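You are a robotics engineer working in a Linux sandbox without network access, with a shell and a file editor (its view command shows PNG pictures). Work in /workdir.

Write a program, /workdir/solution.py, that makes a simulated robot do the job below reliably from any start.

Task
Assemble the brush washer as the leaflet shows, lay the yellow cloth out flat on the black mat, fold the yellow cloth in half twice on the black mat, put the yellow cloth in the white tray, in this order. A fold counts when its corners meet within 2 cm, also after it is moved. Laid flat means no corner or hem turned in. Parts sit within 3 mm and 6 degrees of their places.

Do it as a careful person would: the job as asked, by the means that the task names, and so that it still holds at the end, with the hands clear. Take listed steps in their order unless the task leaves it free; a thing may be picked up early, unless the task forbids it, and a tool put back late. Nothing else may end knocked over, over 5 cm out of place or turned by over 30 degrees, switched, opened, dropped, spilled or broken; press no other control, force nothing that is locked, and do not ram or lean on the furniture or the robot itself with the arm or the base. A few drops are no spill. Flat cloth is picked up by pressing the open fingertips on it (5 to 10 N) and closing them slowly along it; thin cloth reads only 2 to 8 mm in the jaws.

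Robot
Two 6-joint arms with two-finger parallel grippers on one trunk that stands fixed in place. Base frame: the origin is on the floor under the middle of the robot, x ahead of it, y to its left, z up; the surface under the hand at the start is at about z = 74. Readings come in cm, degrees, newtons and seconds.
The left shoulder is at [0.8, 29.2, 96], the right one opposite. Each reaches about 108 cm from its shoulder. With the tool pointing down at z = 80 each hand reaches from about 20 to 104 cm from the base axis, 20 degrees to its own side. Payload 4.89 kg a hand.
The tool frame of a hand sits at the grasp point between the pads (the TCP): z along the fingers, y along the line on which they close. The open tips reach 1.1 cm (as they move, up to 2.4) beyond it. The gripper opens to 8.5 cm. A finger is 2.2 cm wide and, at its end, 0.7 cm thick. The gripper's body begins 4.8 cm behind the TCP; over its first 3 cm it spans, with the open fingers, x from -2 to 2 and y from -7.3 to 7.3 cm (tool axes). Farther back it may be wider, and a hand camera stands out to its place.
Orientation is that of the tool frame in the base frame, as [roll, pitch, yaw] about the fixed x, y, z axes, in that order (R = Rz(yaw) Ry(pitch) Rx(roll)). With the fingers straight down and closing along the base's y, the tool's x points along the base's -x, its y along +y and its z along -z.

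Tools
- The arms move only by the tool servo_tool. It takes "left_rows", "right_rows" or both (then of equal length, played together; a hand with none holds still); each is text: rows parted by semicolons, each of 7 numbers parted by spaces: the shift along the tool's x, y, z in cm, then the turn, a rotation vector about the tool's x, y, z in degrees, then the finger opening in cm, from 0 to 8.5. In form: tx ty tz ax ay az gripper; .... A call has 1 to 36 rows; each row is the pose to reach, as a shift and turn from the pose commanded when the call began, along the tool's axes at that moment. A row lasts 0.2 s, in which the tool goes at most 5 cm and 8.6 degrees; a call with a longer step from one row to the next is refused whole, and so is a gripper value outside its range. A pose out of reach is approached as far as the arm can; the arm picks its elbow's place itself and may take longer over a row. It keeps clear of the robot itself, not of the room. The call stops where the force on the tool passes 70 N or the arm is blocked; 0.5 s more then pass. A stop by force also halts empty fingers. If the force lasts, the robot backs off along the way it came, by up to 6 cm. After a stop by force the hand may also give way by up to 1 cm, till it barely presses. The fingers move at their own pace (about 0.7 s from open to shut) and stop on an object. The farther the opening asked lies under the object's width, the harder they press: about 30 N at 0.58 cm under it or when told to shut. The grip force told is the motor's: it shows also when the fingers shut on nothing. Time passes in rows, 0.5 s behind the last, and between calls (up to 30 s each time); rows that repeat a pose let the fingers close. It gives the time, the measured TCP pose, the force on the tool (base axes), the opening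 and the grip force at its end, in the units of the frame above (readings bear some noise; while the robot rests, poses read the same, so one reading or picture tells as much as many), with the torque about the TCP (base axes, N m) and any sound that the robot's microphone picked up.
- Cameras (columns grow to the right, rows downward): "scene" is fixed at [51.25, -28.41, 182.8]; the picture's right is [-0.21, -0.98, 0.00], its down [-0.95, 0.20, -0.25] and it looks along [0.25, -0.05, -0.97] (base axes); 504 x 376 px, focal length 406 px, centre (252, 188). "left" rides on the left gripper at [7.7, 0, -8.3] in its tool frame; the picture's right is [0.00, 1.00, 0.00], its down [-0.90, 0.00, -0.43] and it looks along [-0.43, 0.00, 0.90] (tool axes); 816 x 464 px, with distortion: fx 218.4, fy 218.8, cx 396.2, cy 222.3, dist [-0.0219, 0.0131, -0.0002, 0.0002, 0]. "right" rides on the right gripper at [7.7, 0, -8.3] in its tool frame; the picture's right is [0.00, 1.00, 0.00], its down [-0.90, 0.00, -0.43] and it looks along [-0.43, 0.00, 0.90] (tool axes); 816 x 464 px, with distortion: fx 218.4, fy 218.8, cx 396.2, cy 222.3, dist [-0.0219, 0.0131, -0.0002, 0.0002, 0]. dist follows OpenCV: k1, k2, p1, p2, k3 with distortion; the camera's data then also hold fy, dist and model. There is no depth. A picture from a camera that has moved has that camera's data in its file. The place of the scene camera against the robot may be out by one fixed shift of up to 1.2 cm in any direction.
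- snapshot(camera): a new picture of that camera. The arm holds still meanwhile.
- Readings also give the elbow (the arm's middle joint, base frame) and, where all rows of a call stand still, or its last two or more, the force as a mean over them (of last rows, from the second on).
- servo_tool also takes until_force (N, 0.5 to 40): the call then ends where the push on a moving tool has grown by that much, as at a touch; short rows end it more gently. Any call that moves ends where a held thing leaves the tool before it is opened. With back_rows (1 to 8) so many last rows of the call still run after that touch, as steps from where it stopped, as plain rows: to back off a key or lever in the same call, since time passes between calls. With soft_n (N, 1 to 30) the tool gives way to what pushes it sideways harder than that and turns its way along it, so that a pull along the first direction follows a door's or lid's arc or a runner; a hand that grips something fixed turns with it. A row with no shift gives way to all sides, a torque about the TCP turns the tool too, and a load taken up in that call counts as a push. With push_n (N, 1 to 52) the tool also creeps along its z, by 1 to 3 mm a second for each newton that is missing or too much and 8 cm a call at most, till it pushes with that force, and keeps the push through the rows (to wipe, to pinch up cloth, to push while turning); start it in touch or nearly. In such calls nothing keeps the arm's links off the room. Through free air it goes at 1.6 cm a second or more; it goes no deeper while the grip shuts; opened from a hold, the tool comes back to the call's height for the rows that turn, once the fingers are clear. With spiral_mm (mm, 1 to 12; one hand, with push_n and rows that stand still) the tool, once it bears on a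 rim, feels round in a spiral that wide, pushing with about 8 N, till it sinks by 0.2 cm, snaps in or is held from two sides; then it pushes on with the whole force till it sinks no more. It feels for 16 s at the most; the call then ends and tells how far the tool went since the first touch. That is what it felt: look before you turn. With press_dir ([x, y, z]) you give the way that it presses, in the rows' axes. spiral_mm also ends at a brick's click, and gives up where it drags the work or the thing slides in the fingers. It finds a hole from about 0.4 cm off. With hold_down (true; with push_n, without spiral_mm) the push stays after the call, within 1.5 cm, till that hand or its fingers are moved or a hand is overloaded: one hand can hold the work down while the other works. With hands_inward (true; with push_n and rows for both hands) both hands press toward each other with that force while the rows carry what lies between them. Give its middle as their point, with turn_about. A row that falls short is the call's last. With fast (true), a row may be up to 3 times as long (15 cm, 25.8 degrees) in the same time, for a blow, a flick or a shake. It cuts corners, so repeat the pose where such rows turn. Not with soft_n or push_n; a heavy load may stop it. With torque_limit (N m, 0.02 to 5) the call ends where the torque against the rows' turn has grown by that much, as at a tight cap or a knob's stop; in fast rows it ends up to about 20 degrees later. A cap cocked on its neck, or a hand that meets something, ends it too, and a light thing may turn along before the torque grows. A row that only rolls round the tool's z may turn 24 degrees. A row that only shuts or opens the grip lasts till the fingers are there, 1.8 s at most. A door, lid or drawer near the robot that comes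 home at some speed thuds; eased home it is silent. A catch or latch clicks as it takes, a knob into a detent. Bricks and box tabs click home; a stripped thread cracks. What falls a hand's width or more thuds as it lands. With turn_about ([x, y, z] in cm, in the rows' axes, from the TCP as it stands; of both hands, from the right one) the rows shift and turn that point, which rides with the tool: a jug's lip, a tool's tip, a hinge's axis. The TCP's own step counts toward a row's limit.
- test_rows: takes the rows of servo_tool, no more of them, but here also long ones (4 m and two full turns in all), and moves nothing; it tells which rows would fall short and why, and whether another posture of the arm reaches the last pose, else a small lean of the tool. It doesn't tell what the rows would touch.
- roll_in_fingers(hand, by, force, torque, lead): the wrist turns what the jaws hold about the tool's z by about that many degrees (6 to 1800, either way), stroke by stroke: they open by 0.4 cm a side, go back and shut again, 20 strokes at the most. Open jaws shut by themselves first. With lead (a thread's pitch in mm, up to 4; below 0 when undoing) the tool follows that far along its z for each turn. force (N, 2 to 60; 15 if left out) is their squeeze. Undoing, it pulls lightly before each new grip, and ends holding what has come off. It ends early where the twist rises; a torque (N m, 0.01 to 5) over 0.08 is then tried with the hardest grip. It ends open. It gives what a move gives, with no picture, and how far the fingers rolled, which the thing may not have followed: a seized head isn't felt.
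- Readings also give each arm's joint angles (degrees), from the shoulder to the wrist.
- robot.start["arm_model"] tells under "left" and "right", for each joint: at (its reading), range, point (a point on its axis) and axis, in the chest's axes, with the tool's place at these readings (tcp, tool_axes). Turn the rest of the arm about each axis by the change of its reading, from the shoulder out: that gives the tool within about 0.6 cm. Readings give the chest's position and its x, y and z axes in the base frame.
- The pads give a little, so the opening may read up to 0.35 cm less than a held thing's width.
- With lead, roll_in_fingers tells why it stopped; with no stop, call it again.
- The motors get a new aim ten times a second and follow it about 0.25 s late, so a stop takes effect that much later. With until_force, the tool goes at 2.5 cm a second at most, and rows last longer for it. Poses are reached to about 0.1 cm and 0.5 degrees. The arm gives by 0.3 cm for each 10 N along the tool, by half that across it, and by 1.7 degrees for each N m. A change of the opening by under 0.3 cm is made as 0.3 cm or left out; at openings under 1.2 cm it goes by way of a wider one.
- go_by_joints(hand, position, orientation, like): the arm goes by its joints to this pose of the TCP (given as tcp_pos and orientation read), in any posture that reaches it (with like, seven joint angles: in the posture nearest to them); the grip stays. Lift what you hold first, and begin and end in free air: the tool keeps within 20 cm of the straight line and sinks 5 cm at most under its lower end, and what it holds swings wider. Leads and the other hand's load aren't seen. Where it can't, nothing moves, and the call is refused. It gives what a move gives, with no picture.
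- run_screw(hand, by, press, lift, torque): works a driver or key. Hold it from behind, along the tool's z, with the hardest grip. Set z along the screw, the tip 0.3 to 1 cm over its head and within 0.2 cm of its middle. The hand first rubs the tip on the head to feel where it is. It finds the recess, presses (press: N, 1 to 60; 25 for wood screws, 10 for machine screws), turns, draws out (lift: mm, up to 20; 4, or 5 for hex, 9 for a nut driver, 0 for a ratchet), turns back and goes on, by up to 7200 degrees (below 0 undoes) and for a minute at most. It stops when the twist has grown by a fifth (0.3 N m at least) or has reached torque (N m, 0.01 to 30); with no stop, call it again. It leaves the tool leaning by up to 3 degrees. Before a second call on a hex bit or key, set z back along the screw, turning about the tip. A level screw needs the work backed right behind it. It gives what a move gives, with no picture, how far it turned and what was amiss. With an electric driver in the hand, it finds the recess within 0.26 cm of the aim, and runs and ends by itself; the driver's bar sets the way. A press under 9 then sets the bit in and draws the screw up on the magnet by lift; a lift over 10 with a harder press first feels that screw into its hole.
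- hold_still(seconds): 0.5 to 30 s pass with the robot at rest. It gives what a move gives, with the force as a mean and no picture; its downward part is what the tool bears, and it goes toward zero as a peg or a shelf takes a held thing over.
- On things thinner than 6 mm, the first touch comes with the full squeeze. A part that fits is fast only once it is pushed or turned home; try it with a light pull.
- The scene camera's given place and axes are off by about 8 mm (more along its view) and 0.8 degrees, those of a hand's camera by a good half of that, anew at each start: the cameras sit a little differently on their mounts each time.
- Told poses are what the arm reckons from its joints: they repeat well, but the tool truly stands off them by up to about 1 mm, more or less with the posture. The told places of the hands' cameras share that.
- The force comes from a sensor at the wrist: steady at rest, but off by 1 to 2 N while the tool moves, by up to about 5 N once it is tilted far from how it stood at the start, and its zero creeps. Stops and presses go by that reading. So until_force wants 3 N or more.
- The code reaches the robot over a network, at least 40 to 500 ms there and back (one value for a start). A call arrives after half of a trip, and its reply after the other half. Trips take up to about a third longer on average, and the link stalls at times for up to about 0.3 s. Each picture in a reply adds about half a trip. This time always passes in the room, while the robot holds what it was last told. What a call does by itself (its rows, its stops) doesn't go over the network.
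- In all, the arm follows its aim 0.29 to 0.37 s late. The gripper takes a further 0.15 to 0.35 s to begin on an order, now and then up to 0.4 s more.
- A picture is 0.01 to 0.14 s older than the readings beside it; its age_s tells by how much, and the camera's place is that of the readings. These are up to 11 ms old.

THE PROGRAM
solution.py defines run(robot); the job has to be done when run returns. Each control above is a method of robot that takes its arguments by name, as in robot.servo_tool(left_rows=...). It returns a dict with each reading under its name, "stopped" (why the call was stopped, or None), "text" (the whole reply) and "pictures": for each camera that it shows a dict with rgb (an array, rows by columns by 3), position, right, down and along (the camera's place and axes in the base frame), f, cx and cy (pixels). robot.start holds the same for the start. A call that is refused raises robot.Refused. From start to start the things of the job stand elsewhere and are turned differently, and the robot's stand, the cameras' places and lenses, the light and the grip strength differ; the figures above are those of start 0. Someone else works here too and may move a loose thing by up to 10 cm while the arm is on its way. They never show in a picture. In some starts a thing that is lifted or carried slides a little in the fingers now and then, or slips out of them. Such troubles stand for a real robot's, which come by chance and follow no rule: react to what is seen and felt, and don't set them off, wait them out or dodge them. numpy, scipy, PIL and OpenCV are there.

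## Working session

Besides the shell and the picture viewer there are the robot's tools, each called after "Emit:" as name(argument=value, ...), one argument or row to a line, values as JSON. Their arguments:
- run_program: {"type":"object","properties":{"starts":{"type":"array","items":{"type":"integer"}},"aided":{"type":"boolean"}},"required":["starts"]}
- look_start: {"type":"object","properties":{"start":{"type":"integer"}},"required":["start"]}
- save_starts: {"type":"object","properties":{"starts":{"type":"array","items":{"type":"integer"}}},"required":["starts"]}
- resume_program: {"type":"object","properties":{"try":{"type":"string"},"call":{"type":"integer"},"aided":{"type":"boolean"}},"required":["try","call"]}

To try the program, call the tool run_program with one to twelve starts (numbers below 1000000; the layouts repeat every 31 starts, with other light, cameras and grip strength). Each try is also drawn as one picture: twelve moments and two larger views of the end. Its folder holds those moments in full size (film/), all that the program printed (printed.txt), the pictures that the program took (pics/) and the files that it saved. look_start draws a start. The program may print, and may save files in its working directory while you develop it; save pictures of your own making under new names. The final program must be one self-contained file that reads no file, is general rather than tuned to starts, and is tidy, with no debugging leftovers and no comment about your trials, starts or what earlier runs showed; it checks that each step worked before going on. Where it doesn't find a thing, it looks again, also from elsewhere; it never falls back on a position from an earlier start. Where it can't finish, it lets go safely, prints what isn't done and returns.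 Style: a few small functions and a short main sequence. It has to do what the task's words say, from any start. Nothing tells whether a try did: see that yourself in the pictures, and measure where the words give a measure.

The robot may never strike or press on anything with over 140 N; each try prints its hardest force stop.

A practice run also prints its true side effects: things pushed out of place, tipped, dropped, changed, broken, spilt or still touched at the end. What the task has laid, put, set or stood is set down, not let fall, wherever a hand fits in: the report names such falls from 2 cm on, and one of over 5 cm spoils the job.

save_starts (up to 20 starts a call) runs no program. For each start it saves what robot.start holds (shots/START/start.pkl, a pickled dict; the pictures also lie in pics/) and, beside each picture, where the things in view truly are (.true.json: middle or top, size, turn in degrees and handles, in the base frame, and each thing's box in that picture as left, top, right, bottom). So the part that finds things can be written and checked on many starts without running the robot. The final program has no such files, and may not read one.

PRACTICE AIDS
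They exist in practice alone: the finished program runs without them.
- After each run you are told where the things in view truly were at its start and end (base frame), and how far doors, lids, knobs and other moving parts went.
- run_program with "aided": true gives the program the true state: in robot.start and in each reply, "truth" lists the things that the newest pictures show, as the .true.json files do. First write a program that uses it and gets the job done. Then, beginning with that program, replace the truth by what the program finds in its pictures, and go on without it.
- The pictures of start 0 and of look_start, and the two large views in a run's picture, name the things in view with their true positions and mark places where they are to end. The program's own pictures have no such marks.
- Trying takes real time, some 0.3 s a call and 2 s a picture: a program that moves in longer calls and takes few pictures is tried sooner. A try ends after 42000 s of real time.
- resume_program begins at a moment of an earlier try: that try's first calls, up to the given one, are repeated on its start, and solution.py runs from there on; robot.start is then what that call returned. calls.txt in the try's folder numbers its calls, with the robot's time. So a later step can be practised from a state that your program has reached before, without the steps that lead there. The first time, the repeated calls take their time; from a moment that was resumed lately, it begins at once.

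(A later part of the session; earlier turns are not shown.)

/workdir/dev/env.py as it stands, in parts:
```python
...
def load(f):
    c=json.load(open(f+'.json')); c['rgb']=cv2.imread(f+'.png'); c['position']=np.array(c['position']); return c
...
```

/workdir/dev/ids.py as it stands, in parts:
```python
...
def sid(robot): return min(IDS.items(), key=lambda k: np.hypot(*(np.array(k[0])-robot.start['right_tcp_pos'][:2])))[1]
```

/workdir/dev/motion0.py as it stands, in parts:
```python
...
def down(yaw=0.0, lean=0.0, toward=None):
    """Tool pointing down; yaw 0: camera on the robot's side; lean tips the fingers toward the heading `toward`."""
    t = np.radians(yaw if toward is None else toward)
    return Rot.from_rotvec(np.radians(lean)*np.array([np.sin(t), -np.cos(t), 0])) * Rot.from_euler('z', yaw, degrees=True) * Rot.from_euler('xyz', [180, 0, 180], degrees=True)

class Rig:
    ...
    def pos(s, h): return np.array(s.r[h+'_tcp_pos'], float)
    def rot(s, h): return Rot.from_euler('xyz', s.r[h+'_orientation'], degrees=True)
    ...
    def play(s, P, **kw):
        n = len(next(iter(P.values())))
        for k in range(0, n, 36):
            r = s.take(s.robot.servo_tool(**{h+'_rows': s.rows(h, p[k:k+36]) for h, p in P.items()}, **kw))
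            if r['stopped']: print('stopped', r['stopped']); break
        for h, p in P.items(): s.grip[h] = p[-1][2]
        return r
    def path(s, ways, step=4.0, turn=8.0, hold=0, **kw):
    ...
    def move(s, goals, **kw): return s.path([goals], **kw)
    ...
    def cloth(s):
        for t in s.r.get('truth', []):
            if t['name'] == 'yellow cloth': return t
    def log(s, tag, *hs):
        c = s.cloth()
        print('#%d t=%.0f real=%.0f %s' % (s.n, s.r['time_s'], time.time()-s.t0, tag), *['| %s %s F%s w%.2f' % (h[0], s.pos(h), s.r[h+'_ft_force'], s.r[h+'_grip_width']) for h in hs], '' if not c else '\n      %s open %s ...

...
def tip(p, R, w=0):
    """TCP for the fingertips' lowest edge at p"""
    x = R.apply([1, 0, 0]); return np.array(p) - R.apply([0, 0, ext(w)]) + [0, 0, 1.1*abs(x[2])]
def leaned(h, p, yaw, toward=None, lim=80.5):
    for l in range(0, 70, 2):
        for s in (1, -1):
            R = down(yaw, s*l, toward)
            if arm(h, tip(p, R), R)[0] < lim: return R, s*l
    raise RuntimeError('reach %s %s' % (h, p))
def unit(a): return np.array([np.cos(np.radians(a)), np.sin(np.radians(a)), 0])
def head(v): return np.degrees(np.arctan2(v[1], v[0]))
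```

View /workdir/viz/a.png

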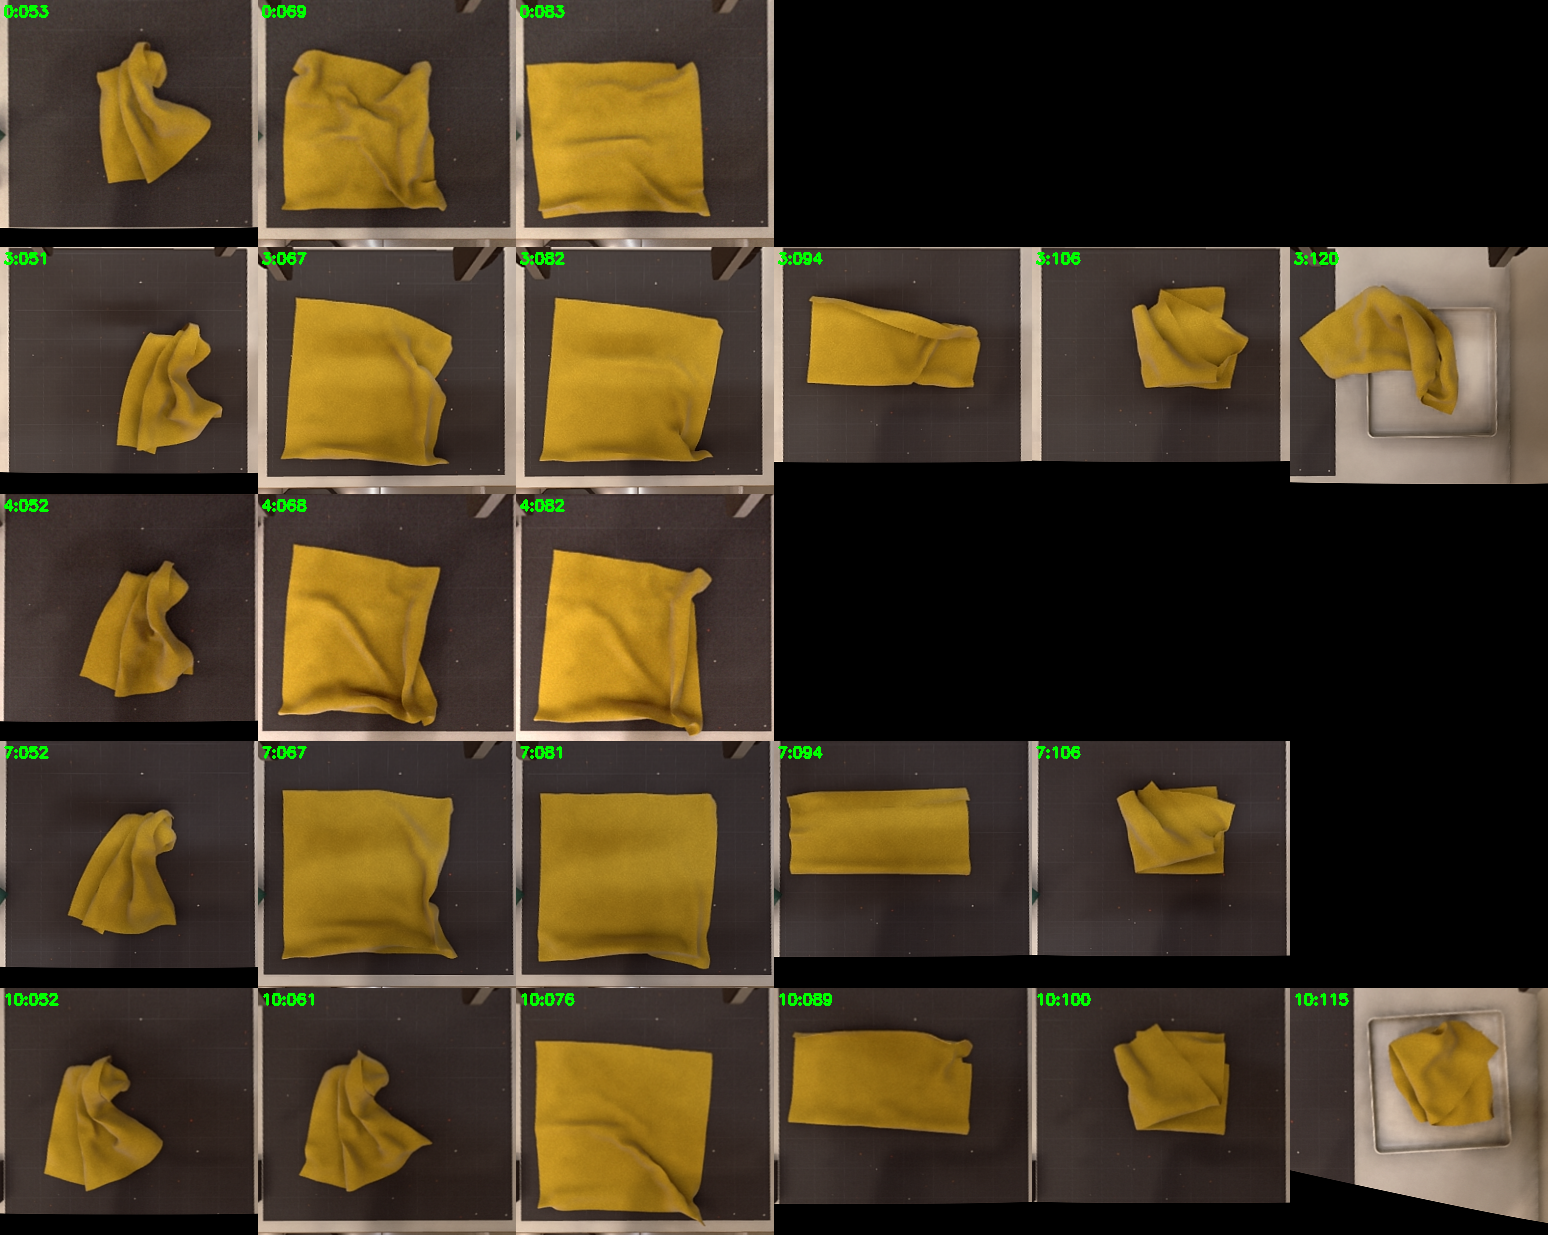

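```bash
cd /workdir && ls runs/006_start7 runs/006_start7/pics | head -70 | tr '\n' ' '; for k in 7 2 5 23; do echo; echo == $k; grep -A1 -E "VARIANT|pinched|lift|laid|open|folded" runs/006_start$k/log.txt | grep -v '^--' | cut -c1-200 | head -28; done
```

```text
runs/006_start7: calls.txt film film.png log.txt pics printed.txt solution.py views.pkl  runs/006_start7/pics: 000_left.json 000_left.png 000_right.json 000_right.png 000_scene.json 000_scene.png 003_right.json 003_right.png 006_right.json 006_right.png 009_right.json 009_right.png 011_right.json 011_right.png 014_right.json 014_right.png 016_right.json 016_right.png 019_right.json 019_right.png 023_left.json 023_left.png 025_left.json 025_left.png 028_left.json 028_left.png 030_left.json 030_left.png 032_left.json 032_left.png 035_left.json 035_left.png 037_left.json 037_left.png 040_left.json 040_left.png 042_left.json 042_left.png 045_left.json 045_left.png 047_left.json 047_left.png 052_right.json 052_right.png 067_right.json 067_right.png 081_right.json 081_right.png 088_left.json 088_left.png 089_right.json 089_right.png 094_right.json 094_right.png 100_right.json 100_right.png 106_right.json 106_right.png 108_right.json 
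== 7
VARIANT 3 2.3 0.4
#42 t=64 real=173 LOOK heap 
      [[80.1, -30.9, 74.3], [82.9, -37.5, 74.3], [67.6, -39.9, 74.3], [69.0, -22.3, 74.5]] open 0.3 top 80.1
  pinch left [ 70.2 -23.6  74.2] -95 2
#44 t=76 real=258 pinched | l [ 70.16 -23.55  76.76] F[0.3, 0.5, 8.2] w0.29 | r [ 69.07 -38.83  76.75] F[1.0, -0.2, 6.8] w1.08 
      [[79.9, -30.8, 74.3], [83.0, -37.5, 74.3], [68.6, -40.7, 76.2], [70.2, -22.7, 74.5]] open 0.28 top 80.1
#45 t=78 real=270 up | l [ 70.05 -23.48  81.33] F[-0.3, -0.1, -0.2] w0.29 | r [ 69.   -38.83  81.43] F[0.3, -0.4, -0.2] w1.03 
      [[79.8, -30.8, 74.3], [83.0, -37.5, 74.3], [68.5, -40.8, 80.8], [70.1, -22.7, 79.1]] open 0.29 top 80.8
#46 t=81 real=289 lift | l [ 71.4  -15.34 108.66] F[1.1, -0.5, -0.6] w0.29 | r [ 71.92 -30.93 108.59] F[0.0, -0.2, 0.1] w1.03 
      [[76.4, -13.5, 80.4], [80.8, -29.0, 82.4], [71.6, -32.9, 108.0], [72.0, -14.9, 106.4]] open 0.19 top 108.0
stopped stopped in row 32 (right hand): the force on the tool changed by as much as was asked; the commanded pose now lies on the row's line, as far along as the tool got
      [[71.3, -16.4, 79.7], [72.6, -42.7, 81.2], [71.7, -44.3, 108.0], [71.9, -15.1, 106.3]] open 0.09 top 108.0
span 26.091613302028428
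      [[91.3, -15.2, 78.0], [91.8, -42.1, 78.6], [92.1, -43.7, 104.7], [93.2, -14.8, 103.3]] open 0.11 top 105.2
#49 t=96 real=392 laid | l [ 63.09 -15.95  77.1 ] F[0.2, -1.1, 0.1] w0.29 | r [ 63.11 -41.76  77.12] F[0.4, 2.3, 1.7] w0.88 
      [[89.9, -15.0, 74.5], [87.7, -43.3, 74.3], [62.9, -43.8, 76.5], [63.0, -15.1, 74.9]] open 0.84 top 77.2
#50 t=98 real=401 open | l [ 63.11 -15.91  77.07] F[0.0, 0.2, 0.1] w6.01 | r [ 63.12 -41.81  77.11] F[0.2, -0.3, 0.5] w6.01 
      [[89.9, -15.0, 74.5], [87.7, -43.3, 74.3], [62.1, -44.1, 74.7], [61.7, -15.4, 74.3]] open 0.85 top 77.2
#53 t=102 real=411 LOOK round1 
      [[89.9, -15.0, 74.5], [87.7, -43.3, 74.3], [62.1, -44.1, 74.7], [61.7, -15.4, 74.3]] open 0.85 top 77.2
  pinch left [ 62.52 -16.59  74.2 ] -89 0
#55 t=114 real=470 pinched | l [ 62.49 -16.61  76.76] F[0.3, -0.8, 6.6] w0.35 | r [ 62.94 -42.83  76.72] F[2.0, 0.6, 7.0] w0.24 
      [[89.0, -14.5, 74.5], [87.7, -43.3, 74.3], [63.0, -42.8, 75.4], [62.4, -15.3, 74.3]] open 0.84 top 77.1
#56 t=115 real=480 up | l [ 62.4  -16.63  81.37] F[-0.1, 0.0, -0.5] w0.29 | r [ 62.84 -42.82  81.41] F[0.0, 0.1, -0.4] w0.24 
      [[88.2, -14.6, 74.5], [87.7, -43.3, 74.3], [62.8, -42.8, 80.0], [62.3, -15.3, 78.9]] open 0.85 top 80.3
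#57 t=118 real=500 lift | l [ 71.36 -15.15 108.72] F[0.7, -0.9, -1.1] w0.29 | r [ 72.05 -38.65 108.63] F[0.0, 0.4, 0.3] w0.24 
      [[76.9, -13.5, 80.4], [76.9, -39.4, 82.2], [72.0, -38.7, 107.3], [72.0, -14.4, 106.1]] open 0.26 top 108.0
stopped stopped in row 14 (right hand): the force on the tool changed by as much as was asked; the commanded pose now lies on the row's line, as far along as the tool got

== 2
VARIANT 2.4 1.7 0.4
#42 t=74 real=185 LOOK heap 
      [[78.8, -34.5, 74.3], [85.7, -38.9, 74.3], [68.5, -42.4, 74.3], [68.2, -25.2, 74.4]] open 0.28 top 80.9
  pinch left [ 69.52 -26.38  74.2 ] -89 6
#44 t=92 real=296 pinched | l [ 69.44 -26.21  76.72] F[0.0, 3.2, 7.2] w0.40 | r [ 69.8  -41.24  76.79] F[-0.3, 0.2, 7.1] w0.48 
      [[78.8, -34.5, 74.3], [86.1, -38.7, 74.5], [69.6, -42.7, 74.3], [69.3, -26.6, 75.4]] open 0.27 top 81.0
#45 t=94 real=312 up | l [ 69.4 -26.2  81.3] F[0.1, -0.4, 0.0] w0.15 | r [ 69.75 -41.25  81.48] F[0.4, -0.1, -0.1] w0.40 
      [[78.8, -34.5, 74.3], [86.0, -38.9, 74.4], [69.7, -42.6, 78.8], [69.4, -26.7, 80.1]] open 0.28 top 81.0
#46 t=97 real=332 lift | l [ 71.31 -15.22 108.68] F[-0.2, -0.5, 0.0] w0.15 | r [ 72.09 -30.38 108.63] F[-0.3, 0.0, 0.4] w0.40 
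      [[78.5, -11.6, 82.5], [70.6, -35.5, 82.6], [72.0, -31.8, 106.0], [71.6, -15.8, 107.6]] open 0.18 top 107.9
stopped stopped in row 24 (right hand): the force on the tool changed by as much as was asked; the commanded pose now lies on the row's line, as far along as the tool got
      [[73.9, -15.5, 80.9], [70.8, -42.5, 82.1], [72.0, -40.4, 105.8], [71.6, -15.8, 107.6]] open 0.12 top 107.9
span 22.963634642900864
      [[91.6, -14.7, 78.9], [90.1, -41.9, 79.5], [93.3, -40.1, 102.9], [92.2, -15.4, 104.6]] open 0.12 top 105.1
#49 t=111 real=440 laid | l [ 63.38 -15.87  77.12] F[2.0, 0.6, 3.9] w0.15 | r [ 62.97 -38.69  77.12] F[1.6, 0.8, 2.3] w0.40 
      [[90.3, -14.8, 74.8], [86.3, -43.6, 74.3], [62.9, -40.2, 74.5], [63.4, -16.2, 75.9]] open 0.81 top 76.6
#50 t=113 real=455 open | l [ 63.37 -15.88  77.11] F[0.5, -0.3, 0.3] w6.01 | r [ 62.96 -38.69  77.03] F[-0.2, 0.6, 0.9] w6.01 
      [[90.3, -14.8, 74.8], [86.3, -43.6, 74.3], [62.9, -40.4, 74.3], [64.9, -16.6, 76.4]] open 0.81 top 77.0
#53 t=118 real=470 LOOK round1 
      [[90.3, -14.8, 74.8], [86.3, -43.6, 74.3], [62.9, -40.4, 74.3], [62.3, -16.3, 76.1]] open 0.83 top 77.0
  pinch left [ 62.83 -17.49  74.2 ] -89 0
#55 t=127 real=509 pinched | l [ 62.79 -17.46  76.74] F[-0.3, 0.4, 6.5] w0.15 | r [ 63.52 -39.18  76.79] F[1.5, 0.8, 6.4] w0.35 
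      [[90.1, -14.9, 74.9], [86.3, -43.6, 74.3], [63.5, -42.3, 75.9], [62.8, -15.7, 76.2]] open 0.82 top 76.7
#56 t=129 real=523 up | l [ 62.79 -17.44  81.43] F[0.2, -0.1, -0.8] w0.15 | r [ 63.41 -39.2   81.52] F[0.8, 0.3, -0.3] w0.33 
      [[89.5, -15.4, 74.9], [85.2, -44.0, 74.3], [63.4, -42.4, 80.6], [62.7, -15.7, 80.9]] open 0.81 top 81.1
#57 t=132 real=552 lift | l [ 71.41 -15.24 108.6 ] F[0.2, -0.4, -0.7] w0.15 | r [ 72.11 -37.55 108.51] F[0.4, 0.4, -0.2] w0.33 
      [[72.5, -16.7, 78.4], [78.0, -37.1, 83.6], [72.1, -40.8, 107.6], [71.6, -13.6, 107.7]] open 0.12 top 108.1
stopped stopped in row 5 (right hand): the force on the tool changed by as much as was asked; the commanded pose now lies on the row's line, as far along as the tool got

== 5
VARIANT 2.4 1.7 1.5
#42 t=76 real=186 LOOK heap 
      [[78.8, -29.0, 74.4], [85.9, -30.5, 74.3], [75.7, -41.0, 74.3], [66.5, -25.4, 74.3]] open 0.32 top 80.3
  pinch left [ 68.23 -25.77  74.2 ] -59 2
#44 t=90 real=281 pinched | l [ 68.21 -25.83  76.71] F[2.0, 1.2, 7.0] w0.35 | r [ 76.27 -39.3   76.8 ] F[-0.5, 0.2, 8.1] w0.35 
      [[78.3, -28.4, 74.7], [85.8, -30.6, 74.3], [77.7, -41.9, 74.3], [67.7, -24.9, 74.4]] open 0.3 top 79.7
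#45 t=92 real=302 up | l [ 68.21 -25.82  81.36] F[0.3, -0.1, -0.2] w0.19 | r [ 76.24 -39.28  81.42] F[0.4, 0.1, -0.5] w0.26 
      [[78.3, -28.3, 74.9], [85.8, -30.6, 74.3], [77.7, -41.8, 78.8], [67.7, -24.9, 79.0]] open 0.31 top 81.2
#46 t=95 real=330 lift | l [ 71.29 -15.17 108.67] F[0.2, -0.9, 0.0] w0.19 | r [ 72.07 -31.17 108.53] F[0.6, 0.2, -0.6] w0.26 
      [[75.7, -15.8, 80.3], [78.3, -30.0, 83.8], [72.1, -34.1, 105.9], [72.0, -14.4, 106.3]] open 0.18 top 108.1
stopped stopped in row 23 (right hand): the force on the tool changed by as much as was asked; the commanded pose now lies on the row's line, as far along as the tool got
      [[71.2, -18.6, 80.3], [77.3, -39.3, 83.8], [72.0, -42.3, 105.9], [71.9, -14.6, 106.3]] open 0.12 top 108.1
span 23.269449090500196
      [[88.4, -17.9, 79.1], [98.2, -37.5, 81.0], [93.2, -42.0, 102.8], [93.3, -14.6, 103.2]] open 0.13 top 105.3
#49 t=109 real=446 laid | l [ 63.12 -15.93  78.11] F[0.8, -0.9, 0.2] w0.19 | r [ 63.15 -39.09  78.05] F[0.8, 0.4, 0.4] w0.26 
      [[89.3, -16.4, 74.3], [85.1, -43.2, 74.4], [63.2, -42.0, 75.3], [63.1, -14.7, 75.8]] open 0.75 top 77.8
#50 t=112 real=458 open | l [ 63.12 -15.87  78.08] F[0.5, -0.3, 0.1] w6.05 | r [ 63.16 -39.07  78.04] F[1.0, 0.1, 0.6] w6.02 
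      [[89.3, -16.4, 74.3], [85.1, -43.3, 74.4], [61.1, -42.4, 75.5], [61.5, -14.8, 74.3]] open 0.77 top 77.8
#53 t=117 real=469 LOOK round1 
      [[89.3, -16.4, 74.3], [85.1, -43.3, 74.4], [61.1, -42.4, 75.5], [61.5, -14.8, 74.3]] open 0.77 top 77.8
  pinch left [ 61.98 -16.01  74.2 ] -91 0
#55 t=124 real=496 pinched | l [ 62.06 -15.96  76.74] F[2.2, 0.0, 6.5] w0.26 | r [ 61.71 -41.31  77.  ] F[0.9, -1.6, 9.6] w0.61 
      [[89.0, -16.1, 74.3], [85.2, -43.1, 74.4], [61.4, -42.1, 74.3], [62.1, -14.8, 74.3]] open 0.79 top 77.8
#56 t=126 real=511 up | l [ 62.02 -15.9   81.42] F[0.0, -0.4, -0.1] w0.26 | r [ 61.61 -41.24  81.57] F[0.7, 0.1, -0.5] w0.29 
      [[88.0, -15.9, 74.3], [85.1, -43.1, 74.3], [61.5, -41.5, 78.8], [62.0, -14.7, 79.0]] open 0.8 top 81.1
#57 t=129 real=534 lift | l [ 71.28 -15.09 108.66] F[-0.3, -0.7, -0.3] w0.26 | r [ 72.08 -38.6  108.48] F[0.4, 0.1, -0.7] w0.29 
      [[75.8, -14.1, 80.4], [71.6, -40.8, 82.5], [72.0, -38.9, 105.7], [72.0, -14.5, 106.1]] open 0.2 top 108.0
stopped stopped in row 12 (right hand): the force on the tool changed by as much as was asked; the commanded pose now lies on the row's line, as far along as the tool got

== 23
VARIANT 2.4 1.7 1.5
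#42 t=64 real=165 LOOK heap 
      [[82.3, -25.3, 74.3], [88.4, -30.2, 74.3], [74.7, -35.3, 74.3], [71.7, -17.9, 74.4]] open 0.34 top 80.3
  pinch left [ 73.18 -18.86  74.2 ] -80 0
#44 t=77 real=254 pinched | l [ 73.35 -18.88  76.78] F[0.6, 0.5, 6.5] w0.46 | r [ 75.91 -33.78  76.85] F[0.1, 0.0, 7.5] w0.49 
      [[82.2, -25.3, 74.3], [88.4, -30.2, 74.3], [74.9, -35.3, 74.3], [73.2, -17.8, 74.5]] open 0.31 top 80.5
#45 t=79 real=268 up | l [ 73.26 -18.87  81.32] F[0.2, 0.2, 0.1] w0.23 | r [ 75.83 -33.86  81.51] F[-0.3, 0.5, 0.2] w0.23 
      [[82.0, -25.5, 74.3], [88.4, -30.2, 74.3], [74.9, -38.5, 77.0], [73.1, -17.8, 79.0]] open 0.3 top 80.2
#46 t=82 real=288 lift | l [ 71.29 -15.21 108.72] F[0.8, 1.8, 0.3] w0.23 | r [ 71.89 -30.94 108.5 ] F[0.2, -0.3, -0.3] w0.23 
      [[77.5, -14.1, 80.5], [77.6, -30.5, 80.8], [70.3, -36.8, 105.4], [72.0, -14.6, 106.3]] open 0.2 top 107.9
stopped stopped in row 17 (right hand): the force on the tool changed by as much as was asked; the commanded pose now lies on the row's line, as far along as the tool got
      [[71.0, -17.0, 79.9], [73.6, -36.2, 80.2], [70.3, -42.7, 105.4], [72.0, -14.7, 106.3]] open 0.12 top 107.8
span 20.753173293316507
      [[96.9, -15.5, 78.0], [98.5, -35.1, 77.4], [96.7, -42.5, 102.2], [98.3, -14.6, 103.2]] open 0.11 top 105.2
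#49 t=94 real=388 laid | l [ 68.15 -15.72  78.17] F[0.3, -0.1, 0.4] w0.23 | r [ 68.17 -36.56  77.98] F[0.2, 0.6, 0.4] w0.23 
      [[94.9, -15.8, 74.8], [92.8, -32.8, 75.6], [67.2, -42.4, 74.3], [68.2, -14.6, 75.9]] open 0.71 top 77.3
#50 t=96 real=398 open | l [ 68.17 -15.71  78.15] F[0.4, 0.3, 0.0] w6.00 | r [ 68.18 -36.56  77.97] F[0.0, 0.3, 0.4] w6.04 
      [[94.9, -15.8, 74.8], [92.8, -32.7, 75.5], [67.1, -42.4, 74.3], [66.5, -14.9, 74.3]] open 0.73 top 77.2
#53 t=101 real=408 LOOK round1 
      [[94.9, -15.8, 74.8], [92.8, -32.7, 75.5], [67.1, -42.4, 74.3], [66.5, -14.9, 74.3]] open 0.73 top 77.2
  pinch left [ 67.03 -16.09  74.2 ] -89 0
#55 t=112 real=463 pinched | l [ 67.26 -16.02  76.79] F[0.2, 0.2, 8.6] w0.30 | r [ 67.54 -41.19  76.78] F[1.5, 0.3, 6.7] w0.19 
      [[94.0, -14.9, 74.7], [92.6, -34.4, 76.3], [67.6, -43.2, 74.3], [67.3, -14.8, 74.3]] open 0.72 top 77.6
#56 t=114 real=476 up | l [ 67.19 -16.03  81.34] F[0.6, -0.3, -0.5] w0.23 | r [ 67.5  -41.18  81.46] F[-0.1, 0.2, -0.6] w0.19 
      [[93.2, -14.6, 74.7], [90.5, -41.0, 74.3], [67.5, -43.2, 79.0], [67.2, -14.8, 78.8]] open 0.78 top 80.8
#57 t=117 real=497 lift | l [ 71.23 -15.16 108.64] F[-0.1, 1.9, 0.2] w0.23 | r [ 72.04 -38.8  108.56] F[0.6, -0.2, -0.4] w0.19 
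      [[76.7, -13.2, 80.8], [76.6, -38.9, 79.9], [72.1, -40.8, 106.1], [72.0, -14.5, 106.1]] open 0.17 top 108.0
stopped stopped in row 10 (right hand): the force on the tool changed by as much as was asked; the commanded pose now lies on the row's line, as far along as the tool got
```

```bash
cd /workdir && cat > dev/crop.py <<'E'
import sys,cv2,numpy as np,os
# crop.py cols files... : fingertip crops
cols=int(sys.argv[1]); ims=[]
for f in sys.argv[2:]:
    im=cv2.imread(f)[110:330,250:550]; im=cv2.resize(cv2.rotate(im,cv2.ROTATE_180),None,fx=1.3,fy=1.3,interpolation=cv2.INTER_CUBIC)
    cv2.putText(im,f.split('start')[1].split('/')[0]+':'+os.path.basename(f)[:5],(3,16),0,0.5,(0,255,0),2); ims.append(im)
while len(ims)%cols: ims.append(ims[0]*0)
cv2.imwrite('/workdir/viz/a.png',np.vstack([np.hstack(ims[k:k+cols]) for k in range(0,len(ims),cols)]))
E
for k in 7 3 10 1 9 6; do ls runs/006_start$k/pics/*_left.png | tail -1; done > /tmp/l; fs=""; for f in $(cat /tmp/l); do n=$(basename $f | cut -c1-3); m=$(printf %03d $((10#$n+1))); [ -f $(dirname $f)/${m}_right.png ] && fs="$fs $f $(dirname $f)/${m}_right.png"; done; echo $fs; python3 dev/crop.py 4 $fs
```

```text
runs/006_start7/pics/088_left.png runs/006_start7/pics/089_right.png runs/006_start3/pics/088_left.png runs/006_start3/pics/089_right.png runs/006_start10/pics/082_left.png runs/006_start10/pics/083_right.png runs/006_start1/pics/090_left.png runs/006_start1/pics/091_right.png
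```

View /workdir/viz/a.png

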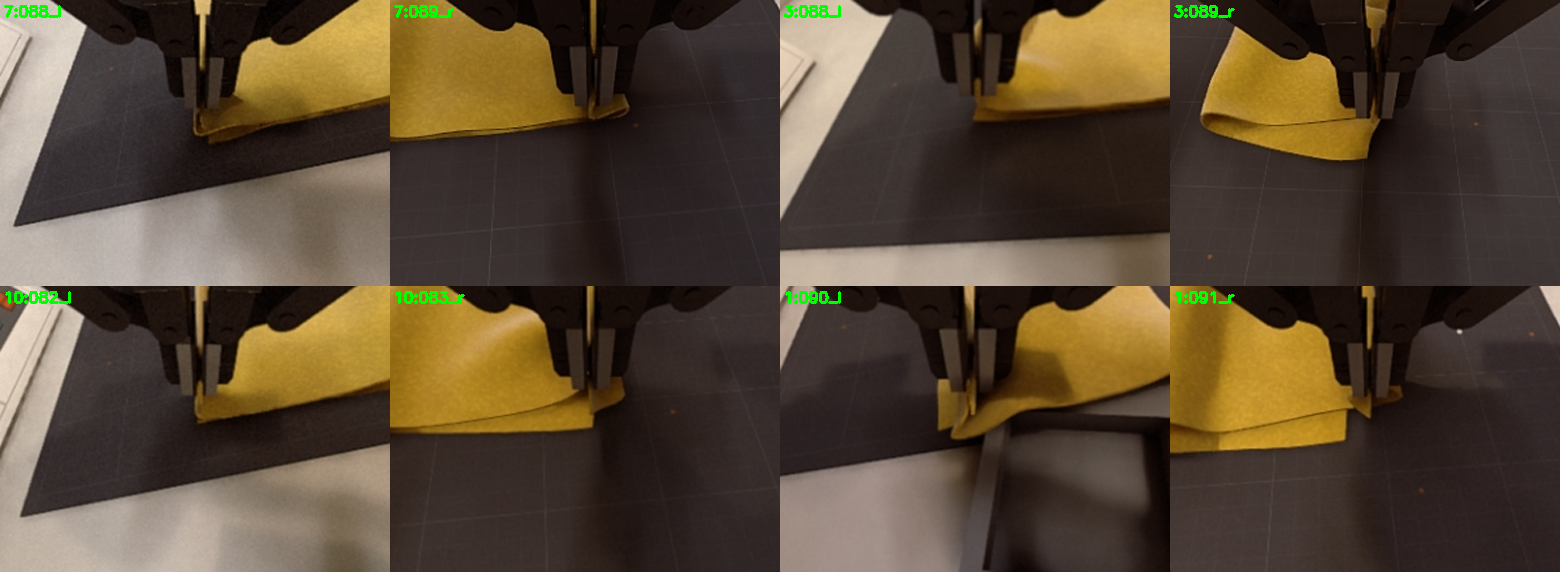

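```bash
cd /workdir && cat > dev/exp2.py <<'E'

import builtins
_f = open('log.txt', 'w')
def print(*a): builtins.print(*a, file=_f, flush=True)
L, Rr = 'left', 'right'; B = (L, Rr); Z = 74.2; UP = np.array([0, 0, 1.])
def corners(g): return np.array(g.cloth()['own_corners'])
def flat(p): return np.array([p[0], p[1], Z])
def wrap(a): return (a+180) % 360 - 180
def tp(g, h): return g.pos(h) + g.rot(h).apply([0, 0, 2.37])
def snap(g, h, tag):
    pic = g.snap(h); cv2.imwrite('%02d_%s_%s.jpg' % (g.k, tag, h[0]), pic['rgb'][:, :, ::-1]); pickle.dump({k: v for k, v in pic.items() if k != 'rgb'}, open('%02d_%s_%s.pkl' % (g.k, tag, h[0]), 'wb')); g.k += 1
def held(g, tag, hs):
    C = corners(g)
    for h in hs:
        t = g.rot(h).inv().apply(C - tp(g, h)); o = np.argsort(np.linalg.norm(t, axis=1))
        print('  ', tag, h[0], 'w%.2f' % g.r[h+'_grip_width'], 'z%.2f' % tp(g, h)[2], *['c%d%s' % (i, t[i].round(1)) for i in o if np.linalg.norm(t[i]) < 6])
def camyaw(axis, cam):
    """yaw of a tool closing along heading axis with its camera nearest to heading cam"""
    return min((axis-90, axis+90), key=lambda y: abs(wrap(y+180-cam)))
def pinch(g, T, tag, tilt=4, force=7):
    """T: hand -> (edge point, inward heading, depth, camera heading, lean)"""
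    P = {}; w = max(t[2] for t in T.values()) + 1.0
    for h, (c, hin, D, cam, l0) in T.items():
        yaw = camyaw(hin, cam); p = flat(c) + unit(hin)*D
        R, l = leaned(h, p, yaw)
        if abs(l0) > abs(l): R, l = down(yaw, l0), l0
        R = Rot.from_rotvec(np.radians(tilt)*unit(hin-90)) * R
        P[h] = (p - unit(hin)*w/2, R, unit(hin)); print('  pinch', h, p, round(yaw), l)
    g.path([{h: (tip(p+UP*8, R), R, w) for h, (p, R, u) in P.items()}, {h: (tip(p+UP*(0.6+w/2*np.sin(np.radians(tilt))), R, w), R, w) for h, (p, R, u) in P.items()}])
    g.play({h: [(g.pos(h), g.rot(h), w)]*2 for h in T}, push_n=force)
    for k in range(3):
        w = min(g.r[h+'_grip_width'] for h in T)
        ws = list(np.arange(w-0.45, 1.15, -0.45)) + [0, 0, 0]
        r = g.play({h: [(g.pos(h) + P[h][2]*(w-max(x, 0.4))/2, g.rot(h), x) for x in ws] for h in T}, push_n=force)
        if not r['stopped']: break
    held(g, 'pinched', T)
    g.move({h: (g.pos(h)+UP*2.5, None, 0) for h in T}, step=1.3); g.log('up '+tag); held(g, 'up', T)
    for h in T: snap(g, h, tag+'_up')
    return all(g.r[h+'_grip_width'] > 0.06 for h in T)
def release(g, out, tag, w=4.5):
    """out: hand -> heading away from the cloth"""
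    held(g, 'laid', out); C0 = corners(g); t0 = {h: tp(g, h) for h in out}
    for h in out: snap(g, h, tag+'_laid')
    g.play({h: [(g.pos(h)+unit(a)*(x-0.3)/2, g.rot(h), x) for x in np.arange(1.3, w+0.1, 0.8)] for h, a in out.items()})
    for h in out: snap(g, h, tag+'_open')
    g.move({h: (g.pos(h)+UP*7+unit(a), None) for h, a in out.items()}, step=2)
    C = corners(g)
    for h, a in out.items():
        print('   released', h[0], *['c%d out %.1f side %.1f z %.1f' % (i, (C[i]-t0[h])@unit(a), (C[i]-t0[h])@unit(a+90), C[i][2]-Z) for i in range(4) if np.linalg.norm(C0[i]-t0[h]) < 6])
def look(g, c, tag):
    g.move({h: (g.pos(h)+UP*max(0, 90-g.pos(h)[2]), None) for h in B})
    g.move({L: ([58,8,100], down(-90)), Rr: ([c[0]+7,c[1],102], down(0,-8), 8.5)}, hold=1, step=5); snap(g, Rr, tag+'_look'); g.log('LOOK '+tag)
def reach(h, p, yaw, l0=0):
    R, l = leaned(h, p, yaw, -35 if h == L else 0) if abs(wrap(yaw+90)) < 30 or h == Rr else leaned(h, p, yaw)
    if l0 and l == 0: R = down(yaw, l0)
    return (tip(p, R), R, 0)
def near_pair(g):
    C = corners(g); i = np.argsort(C[:, 0])[:2]; i = sorted(i, key=lambda k: -C[k, 1]); return C[i[0]], C[i[1]]
def grips(cl, cr, hin, ang, D, side=1.0):
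    s = side*(1-ang/45); e = unit(hin+90)
    return {L: (cl-e*s, hin-ang, D, hin+90-ang, 0), Rr: (cr+e*s, hin+ang, D, hin-90+ang, 0)}
def spread(g, mat, T, ang, D, swap, rel, tag):
    if not pinch(g, T, tag): return False
    a = D*np.cos(np.radians(ang)); yl = mat[1]+21-4.5; xn = mat[0]-20+2.5
    span = min(np.linalg.norm(tp(g, L)-tp(g, Rr)), 23)
    def pose(x, z, an): return {L: reach(L, np.array([x, yl, Z+z]), -90-an), Rr: reach(Rr, np.array([x, yl-span, Z+z]), 90+an)}
    g.move(pose(68, 31, 0), step=3)
    g.move({Rr: (g.pos(Rr)+[0,span-31,0], None, 0)}, step=0.4, until_force=3)
    span = np.linalg.norm(tp(g, L)-tp(g, Rr)) - 0.5; g.log('stretch span %.1f' % span); held(g, 'hang', B); snap(g, Rr, tag+'_hang')
    if swap:
        g.path([pose(xn-10, 31, 0), pose(xn-10, 8, 0), pose(xn+10, 4, -ang), pose(xn+28-a-3, 2.5, -ang), pose(xn+28-a, rel, -ang)], step=2.5)
        release(g, {L: ang, Rr: -ang}, tag)
    else:
        g.path([pose(xn+31, 28, 0), pose(xn+27, 24, 0), pose(xn+15, 11, ang/2), pose(xn+4+a, 3, ang), pose(xn+a, rel, ang)], step=2.5)
        release(g, {L: 180-ang, Rr: 180+ang}, tag)
    return True
def fold(g, T, hd, line, length, target, rel, tag, tilt, lean):
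    """fold toward heading hd; the crease ends at the coordinate line along hd"""
    if not pinch(g, T, tag, tilt): return False
    d = unit(hd); P = {h: flat(tp(g, h)) for h in B}
    for h in B: P[h] = flat(T[h][0]) + unit(T[h][1])*T[h][2]
    yaw = {h: camyaw(T[h][1], T[h][3]) for h in B}; ang = {h: wrap(T[h][1]-hd) for h in B}
    a = np.mean([T[h][2]*np.cos(np.radians(ang[h])) for h in B]); r = length/2 - a
    def pose(Q, t): return {h: reach(h, Q[h], yaw[h]-2*ang[h]*t, lean[h]) for h in B}
    mid = np.mean([P[h]@d for h in B])
    at = lambda s, z: {h: P[h] + d*(s-mid) + UP*z for h in B}
    back = line - r*0.66
    g.path([pose(at((mid+back)/2, 6), 0.1), pose(at(back, r*0.75), 0.25), pose(at(line-r*0.3, r*0.85), 0.4), pose(at(line+r*0.1, r*0.85), 0.5)], step=2)
    g.log('mid '+tag)
    for h in B: snap(g, h, tag+'_mid')
    Q = target(corners(g)); Q = {h: flat(Q[h]) + unit(hd+180-ang[h])*T[h][2] for h in B}
    g.path([pose({h: Q[h]-d*r*s+UP*(z*r+rel) for h in B}, t) for s, z, t in ((0.55, 0.68, 0.7), (0.25, 0.42, 0.9), (0.05, 0.15, 1), (0, 0, 1))], step=1.5)
    release(g, {h: hd-ang[h] for h in B}, tag)
    return True
def cloth_part(g, mat, tray, ang, D, swap2, rel):
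    c = np.array(mat)+[-4,3,0]
    def step(ok, tag):
        if not ok: print('MISS'); g.move({h: (None, None, 5) for h in B})
        look(g, c, tag); return ok
    look(g, mat, 'heap')
    for k in range(3):
        C = corners(g)
        if step(spread(g, mat, grips(C[3], C[2], head(C[3]-C[2])-90, 0, 3.0), 0, 3.0, True, rel, 'r1'), 'r1'): break
    for k in range(3):
        cl, cr = near_pair(g)
        step(spread(g, mat, grips(cl, cr, head(cl-cr)-90, ang, D), ang, D, swap2, rel, 'r2'), 'r2')
        if g.cloth()['lies_open'] >= 0.93: break
    if g.cloth()['lies_open'] < 0.85: return
    C = corners(g); o = np.argsort(C[:, 1]); rn, rf = sorted(o[:2], key=lambda i: C[i, 0]); ln, lf = sorted(o[2:], key=lambda i: C[i, 0])
    hd = head(C[rn]+C[rf]-C[ln]-C[lf]); n = np.linalg.norm(C[rn]+C[rf]-C[ln]-C[lf])/2; s = 1-ang/45; e = unit(hd+90)
    T = {L: (C[ln]+e*s, hd+ang, D, 180, 12), Rr: (C[lf]-e*s, hd-ang, D, 180, 0)}
    line = (C[ln]+C[lf])/2 @ unit(hd) + 2
    if not step(fold(g, T, hd, line, n, lambda C: {L: C[rn]+e*s, Rr: C[rf]-e*s}, rel+0.2, 'f1', 4, {L: 12, Rr: 0}), 'f1'): return
    C = corners(g); print('FOLD1 err', C[ln]-C[rn], C[lf]-C[rf])
    if max(np.linalg.norm(C[ln]-C[rn]), np.linalg.norm(C[lf]-C[rf])) > 3.5: return
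    hd = head(C[rf]+C[lf]-C[rn]-C[ln]); m = np.linalg.norm(C[rf]+C[lf]-C[rn]-C[ln])/2; e = unit(hd+90)
    inner = lambda C, i, j, sg: unit(hd)*sg*max(sg*C[i]@unit(hd), sg*C[j]@unit(hd)) + e*max(C[i]@e, C[j]@e)
    p = inner(C, rn, ln, 1) + e*1.0; wid = (C[rn]+C[ln])/2@e + n/2 - 1.8 - p@e; D2 = max(D*np.cos(np.radians(ang)), 2.2)
    T = {L: (p+e*wid, hd, D2, 90, -8), Rr: (p, hd, D2, -90, -8)}
    def target(C):
        q = inner(C, rf, lf, -1) + e*1.0; return {L: q+e*wid, Rr: q}
    if not step(fold(g, T, hd, p@unit(hd)+1, m, target, rel+0.6, 'f2', 7, {L: -8*-1, Rr: 8}), 'f2'): return
    C = corners(g); print('FOLD2 spread %.1f' % np.linalg.norm(C[:, None]-C, axis=2).max(), C-C.mean(0))
    hin = hd+135; u = unit(hin); p = C.mean(0); p = p + u*((C@u).max()-p@u)*0.5
    if not pinch(g, {Rr: (p, hin, 4.0, 225, 0)}, 'tray', 12): return
    ty = (tray['yaw']+45) % 90 - 45; t = flat(tray['top'])+UP*0.2; u = unit(ty+135); R = down(camyaw(ty+135, 225))
    at = lambda s, z: {Rr: (tip(t-u*s+UP*z, R), R, 0)}
    g.path([{Rr: (g.pos(Rr)+unit(hin)*4+UP*20, None, 0)}, at(-10, 22)], step=3, hold=2); g.log('over tray'); snap(g, Rr, 'tray_over')
    g.path([at(-10, 17), at(-5, 11), at(2, 4), at(6, rel+0.6)], step=1.5)
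    release(g, {Rr: ty-45}, 'tray'); look(g, t+[0,6,0], 'tray')
    C = corners(g); print('FINAL spread %.1f' % np.linalg.norm(C[:, None]-C, axis=2).max(), C-C.mean(0))

def run(robot):
    g = Rig(robot); g.k = 0; k = STARTS.index(sid(robot)); tr = {t['name']+('T' if 'top' in t else ''): t for t in g.r['truth']}
    mat = tr['black matT']['top']
    g.move({L: ([58,15,104], down(-60), 8.5), Rr: ([mat[0], mat[1]-15, 104], down(0))}, step=5); g.snap(Rr)
    tr.update({t['name']+('T' if 'top' in t else ''): t for t in g.r['truth']})
    ang, D = [(45, 2.2), (45, 3.2), (0, 1.7)][k % 3]; swap2 = k//3 % 2; rel = [0.2, 0.8][k//6]; print('VARIANT', ang, D, swap2, rel)
    cloth_part(g, mat, tr['white trayT'], ang, D, swap2, rel)
E
python3 - <<'E'
import json,glob
# starts whose parts stay clear of the mat
for k in range(31):
    t=json.load(open(glob.glob(f'shots/{k}/pics/*scene.true.json')[0])) if glob.glob(f'shots/{k}/pics/*scene.true.json') else json.load(open(glob.glob(f'shots/{k}/*scene*.true.json')[0]))
    t=t if isinstance(t,list) else t['things']
    m=[x for x in t if x['name']=='black mat' and 'top' in x]
    print(k,m[0]['top'][:2] if m else None,[(x['name'].split()[-1],*x['centre'][:2]) for x in t if 'centre' in x and x['name'] not in('yellow cloth','white tray','black mat')])
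E
```

```text
0 [78.8, -32.7] [('base', 78.7, 6.7), ('tank', 74.6, -7.5), ('plate', 91.3, -5.1), ('rest', 67.1, -7.3)]
1 [78.8, -32.7] [('base', 81.8, -10.2), ('tank', 83.9, 9.5), ('plate', 72.1, -5.3), ('rest', 61.6, -3.2)]
2 [78.8, -32.7] [('base', 77.4, -1.0), ('tank', 97.3, 5.1), ('plate', 90.2, -3.6), ('rest', 63.1, 2.0)]
3 [78.8, -32.7] [('base', 79.3, -4.2), ('tank', 77.7, 6.8), ('plate', 96.3, -2.1), ('rest', 63.7, -6.1)]
4 [78.8, -32.7] [('base', 95.9, -5.4), ('tank', 74.0, -1.4), ('plate', 89.9, 7.4), ('rest', 61.6, 4.5), ('cap', 76.2, 82.3), ('cap', 74.1, 85.5), ('bottle', 76.2, 82.3), ('sliver', 65.3, 86.7), ('bottle', 74.1, 85.5), ('paintbrush', 58.5, 89.8), ('cap', 71.5, 91.9), ('bottle', 71.5, 91.9), ('paintbrush', 76.7, 87.1)]
5 [78.8, -32.7] [('base', 75.8, 0.3), ('tank', 90.1, -5.8), ('plate', 86.3, 2.5), ('rest', 67.0, -9.0)]
6 [78.8, -32.7] [('base', 78.7, 4.7), ('tank', 72.9, -10.4), ('plate', 65.7, 0.1), ('rest', 94.6, -1.1)]
7 [78.8, -32.7] [('base', 70.2, 6.0), ('tank', 71.9, -8.5), ('plate', 83.2, 10.5), ('rest', 93.4, 10.0)]
8 [78.8, -32.7] [('base', 90.7, 7.4), ('tank', 84.6, -5.4), ('plate', 71.2, 8.2), ('rest', 71.6, -7.3)]
9 [78.8, -32.7] [('base', 77.4, -3.8), ('tank', 91.3, 5.7), ('plate', 72.9, 11.0), ('rest', 65.9, -4.3)]
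10 [78.8, -32.7] [('base', 65.8, -6.0), ('tank', 83.0, -2.3), ('plate', 95.2, 4.9), ('rest', 75.8, 8.2)]
11 [78.8, -32.7] [('base', 71.7, 1.0), ('tank', 91.3, 8.8), ('plate', 80.8, 10.0), ('rest', 80.1, -5.9)]
12 [78.8, -32.7] [('base', 93.7, 2.5), ('tank', 90.6, -9.9), ('plate', 75.7, 1.2), ('rest', 70.2, -7.9)]
13 [78.8, -32.7] [('base', 71.6, 2.9), ('tank', 95.8, 2.1), ('plate', 79.7, -6.2), ('rest', 83.2, 1.7)]
14 [78.8, -37.7] [('base', 65.7, -6.8), ('tank', 89.3, -8.2), ('plate', 80.8, -13.7), ('rest', 91.4, 0.2)]
15 [78.8, -32.7] [('base', 71.2, -3.2), ('tank', 87.6, -6.7), ('plate', 96.2, -3.9), ('rest', 80.6, 11.3)]
16 [78.8, -32.7] [('base', 78.3, 1.9), ('tank', 90.4, 0.1), ('plate', 92.3, 12.0), ('rest', 69.5, -7.5)]
17 [78.8, -32.7] [('base', 77.7, -3.8), ('tank', 89.8, -2.6), ('plate', 72.8, 8.2), ('rest', 91.9, 11.5)]
18 [78.8, -32.7] [('base', 86.1, 6.9), ('tank', 71.7, -4.5), ('plate', 87.7, -6.8), ('rest', 81.2, -3.9)]
19 [78.8, -37.7] [('base', 82.2, 2.7), ('tank', 66.6, -6.1), ('plate', 93.5, 2.3), ('rest', 75.1, -8.2)]
20 [78.8, -32.7] [('base', 66.7, -9.2), ('tank', 65.3, 4.6), ('plate', 94.7, -1.1), ('rest', 85.7, 4.9)]
21 [78.8, -32.7] [('base', 81.4, -2.9), ('tank', 76.4, 10.6), ('plate', 96.4, 3.6), ('rest', 67.8, 6.1)]
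22 [78.8, -37.7] [('base', 82.8, -0.9), ('tank', 85.5, -12.8), ('plate', 69.6, 0.7), ('rest', 93.9, -12.6)]
23 [83.8, -32.7] [('base', 77.3, -3.0), ('tank', 78.6, 9.8), ('plate', 89.2, 8.3), ('rest', 64.7, -6.9)]
24 [78.8, -32.7] [('base', 62.8, -8.1), ('tank', 79.1, -2.5), ('plate', 69.9, 11.1), ('rest', 69.4, 0.4)]
25 [78.8, -32.7] [('base', 92.8, 1.1), ('tank', 79.9, -7.9), ('plate', 76.5, 3.7), ('rest', 63.2, 10.2)]
26 [78.8, -32.7] [('base', 74.9, 0.5), ('tank', 92.3, -10.0), ('plate', 84.8, -4.9), ('rest', 95.9, 9.5)]
27 [78.8, -32.7] [('base', 76.8, -4.4), ('tank', 86.1, 11.3), ('plate', 68.0, -4.2), ('rest', 87.5, -2.8)]
28 [78.8, -32.7] [('base', 77.1, -8.4), ('tank', 67.3, 9.5), ('plate', 83.7, 4.1), ('rest', 60.2, -1.6)]
29 [78.8, -32.7] [('base', 85.2, 6.4), ('tank', 75.5, -0.8), ('plate', 95.8, -10.1), ('rest', 85.1, -7.0)]
30 [78.8, -37.7] [('base', 78.3, -6.8), ('tank', 98.0, 2.1), ('plate', 76.1, 4.2), ('rest', 90.2, -10.4)]
```

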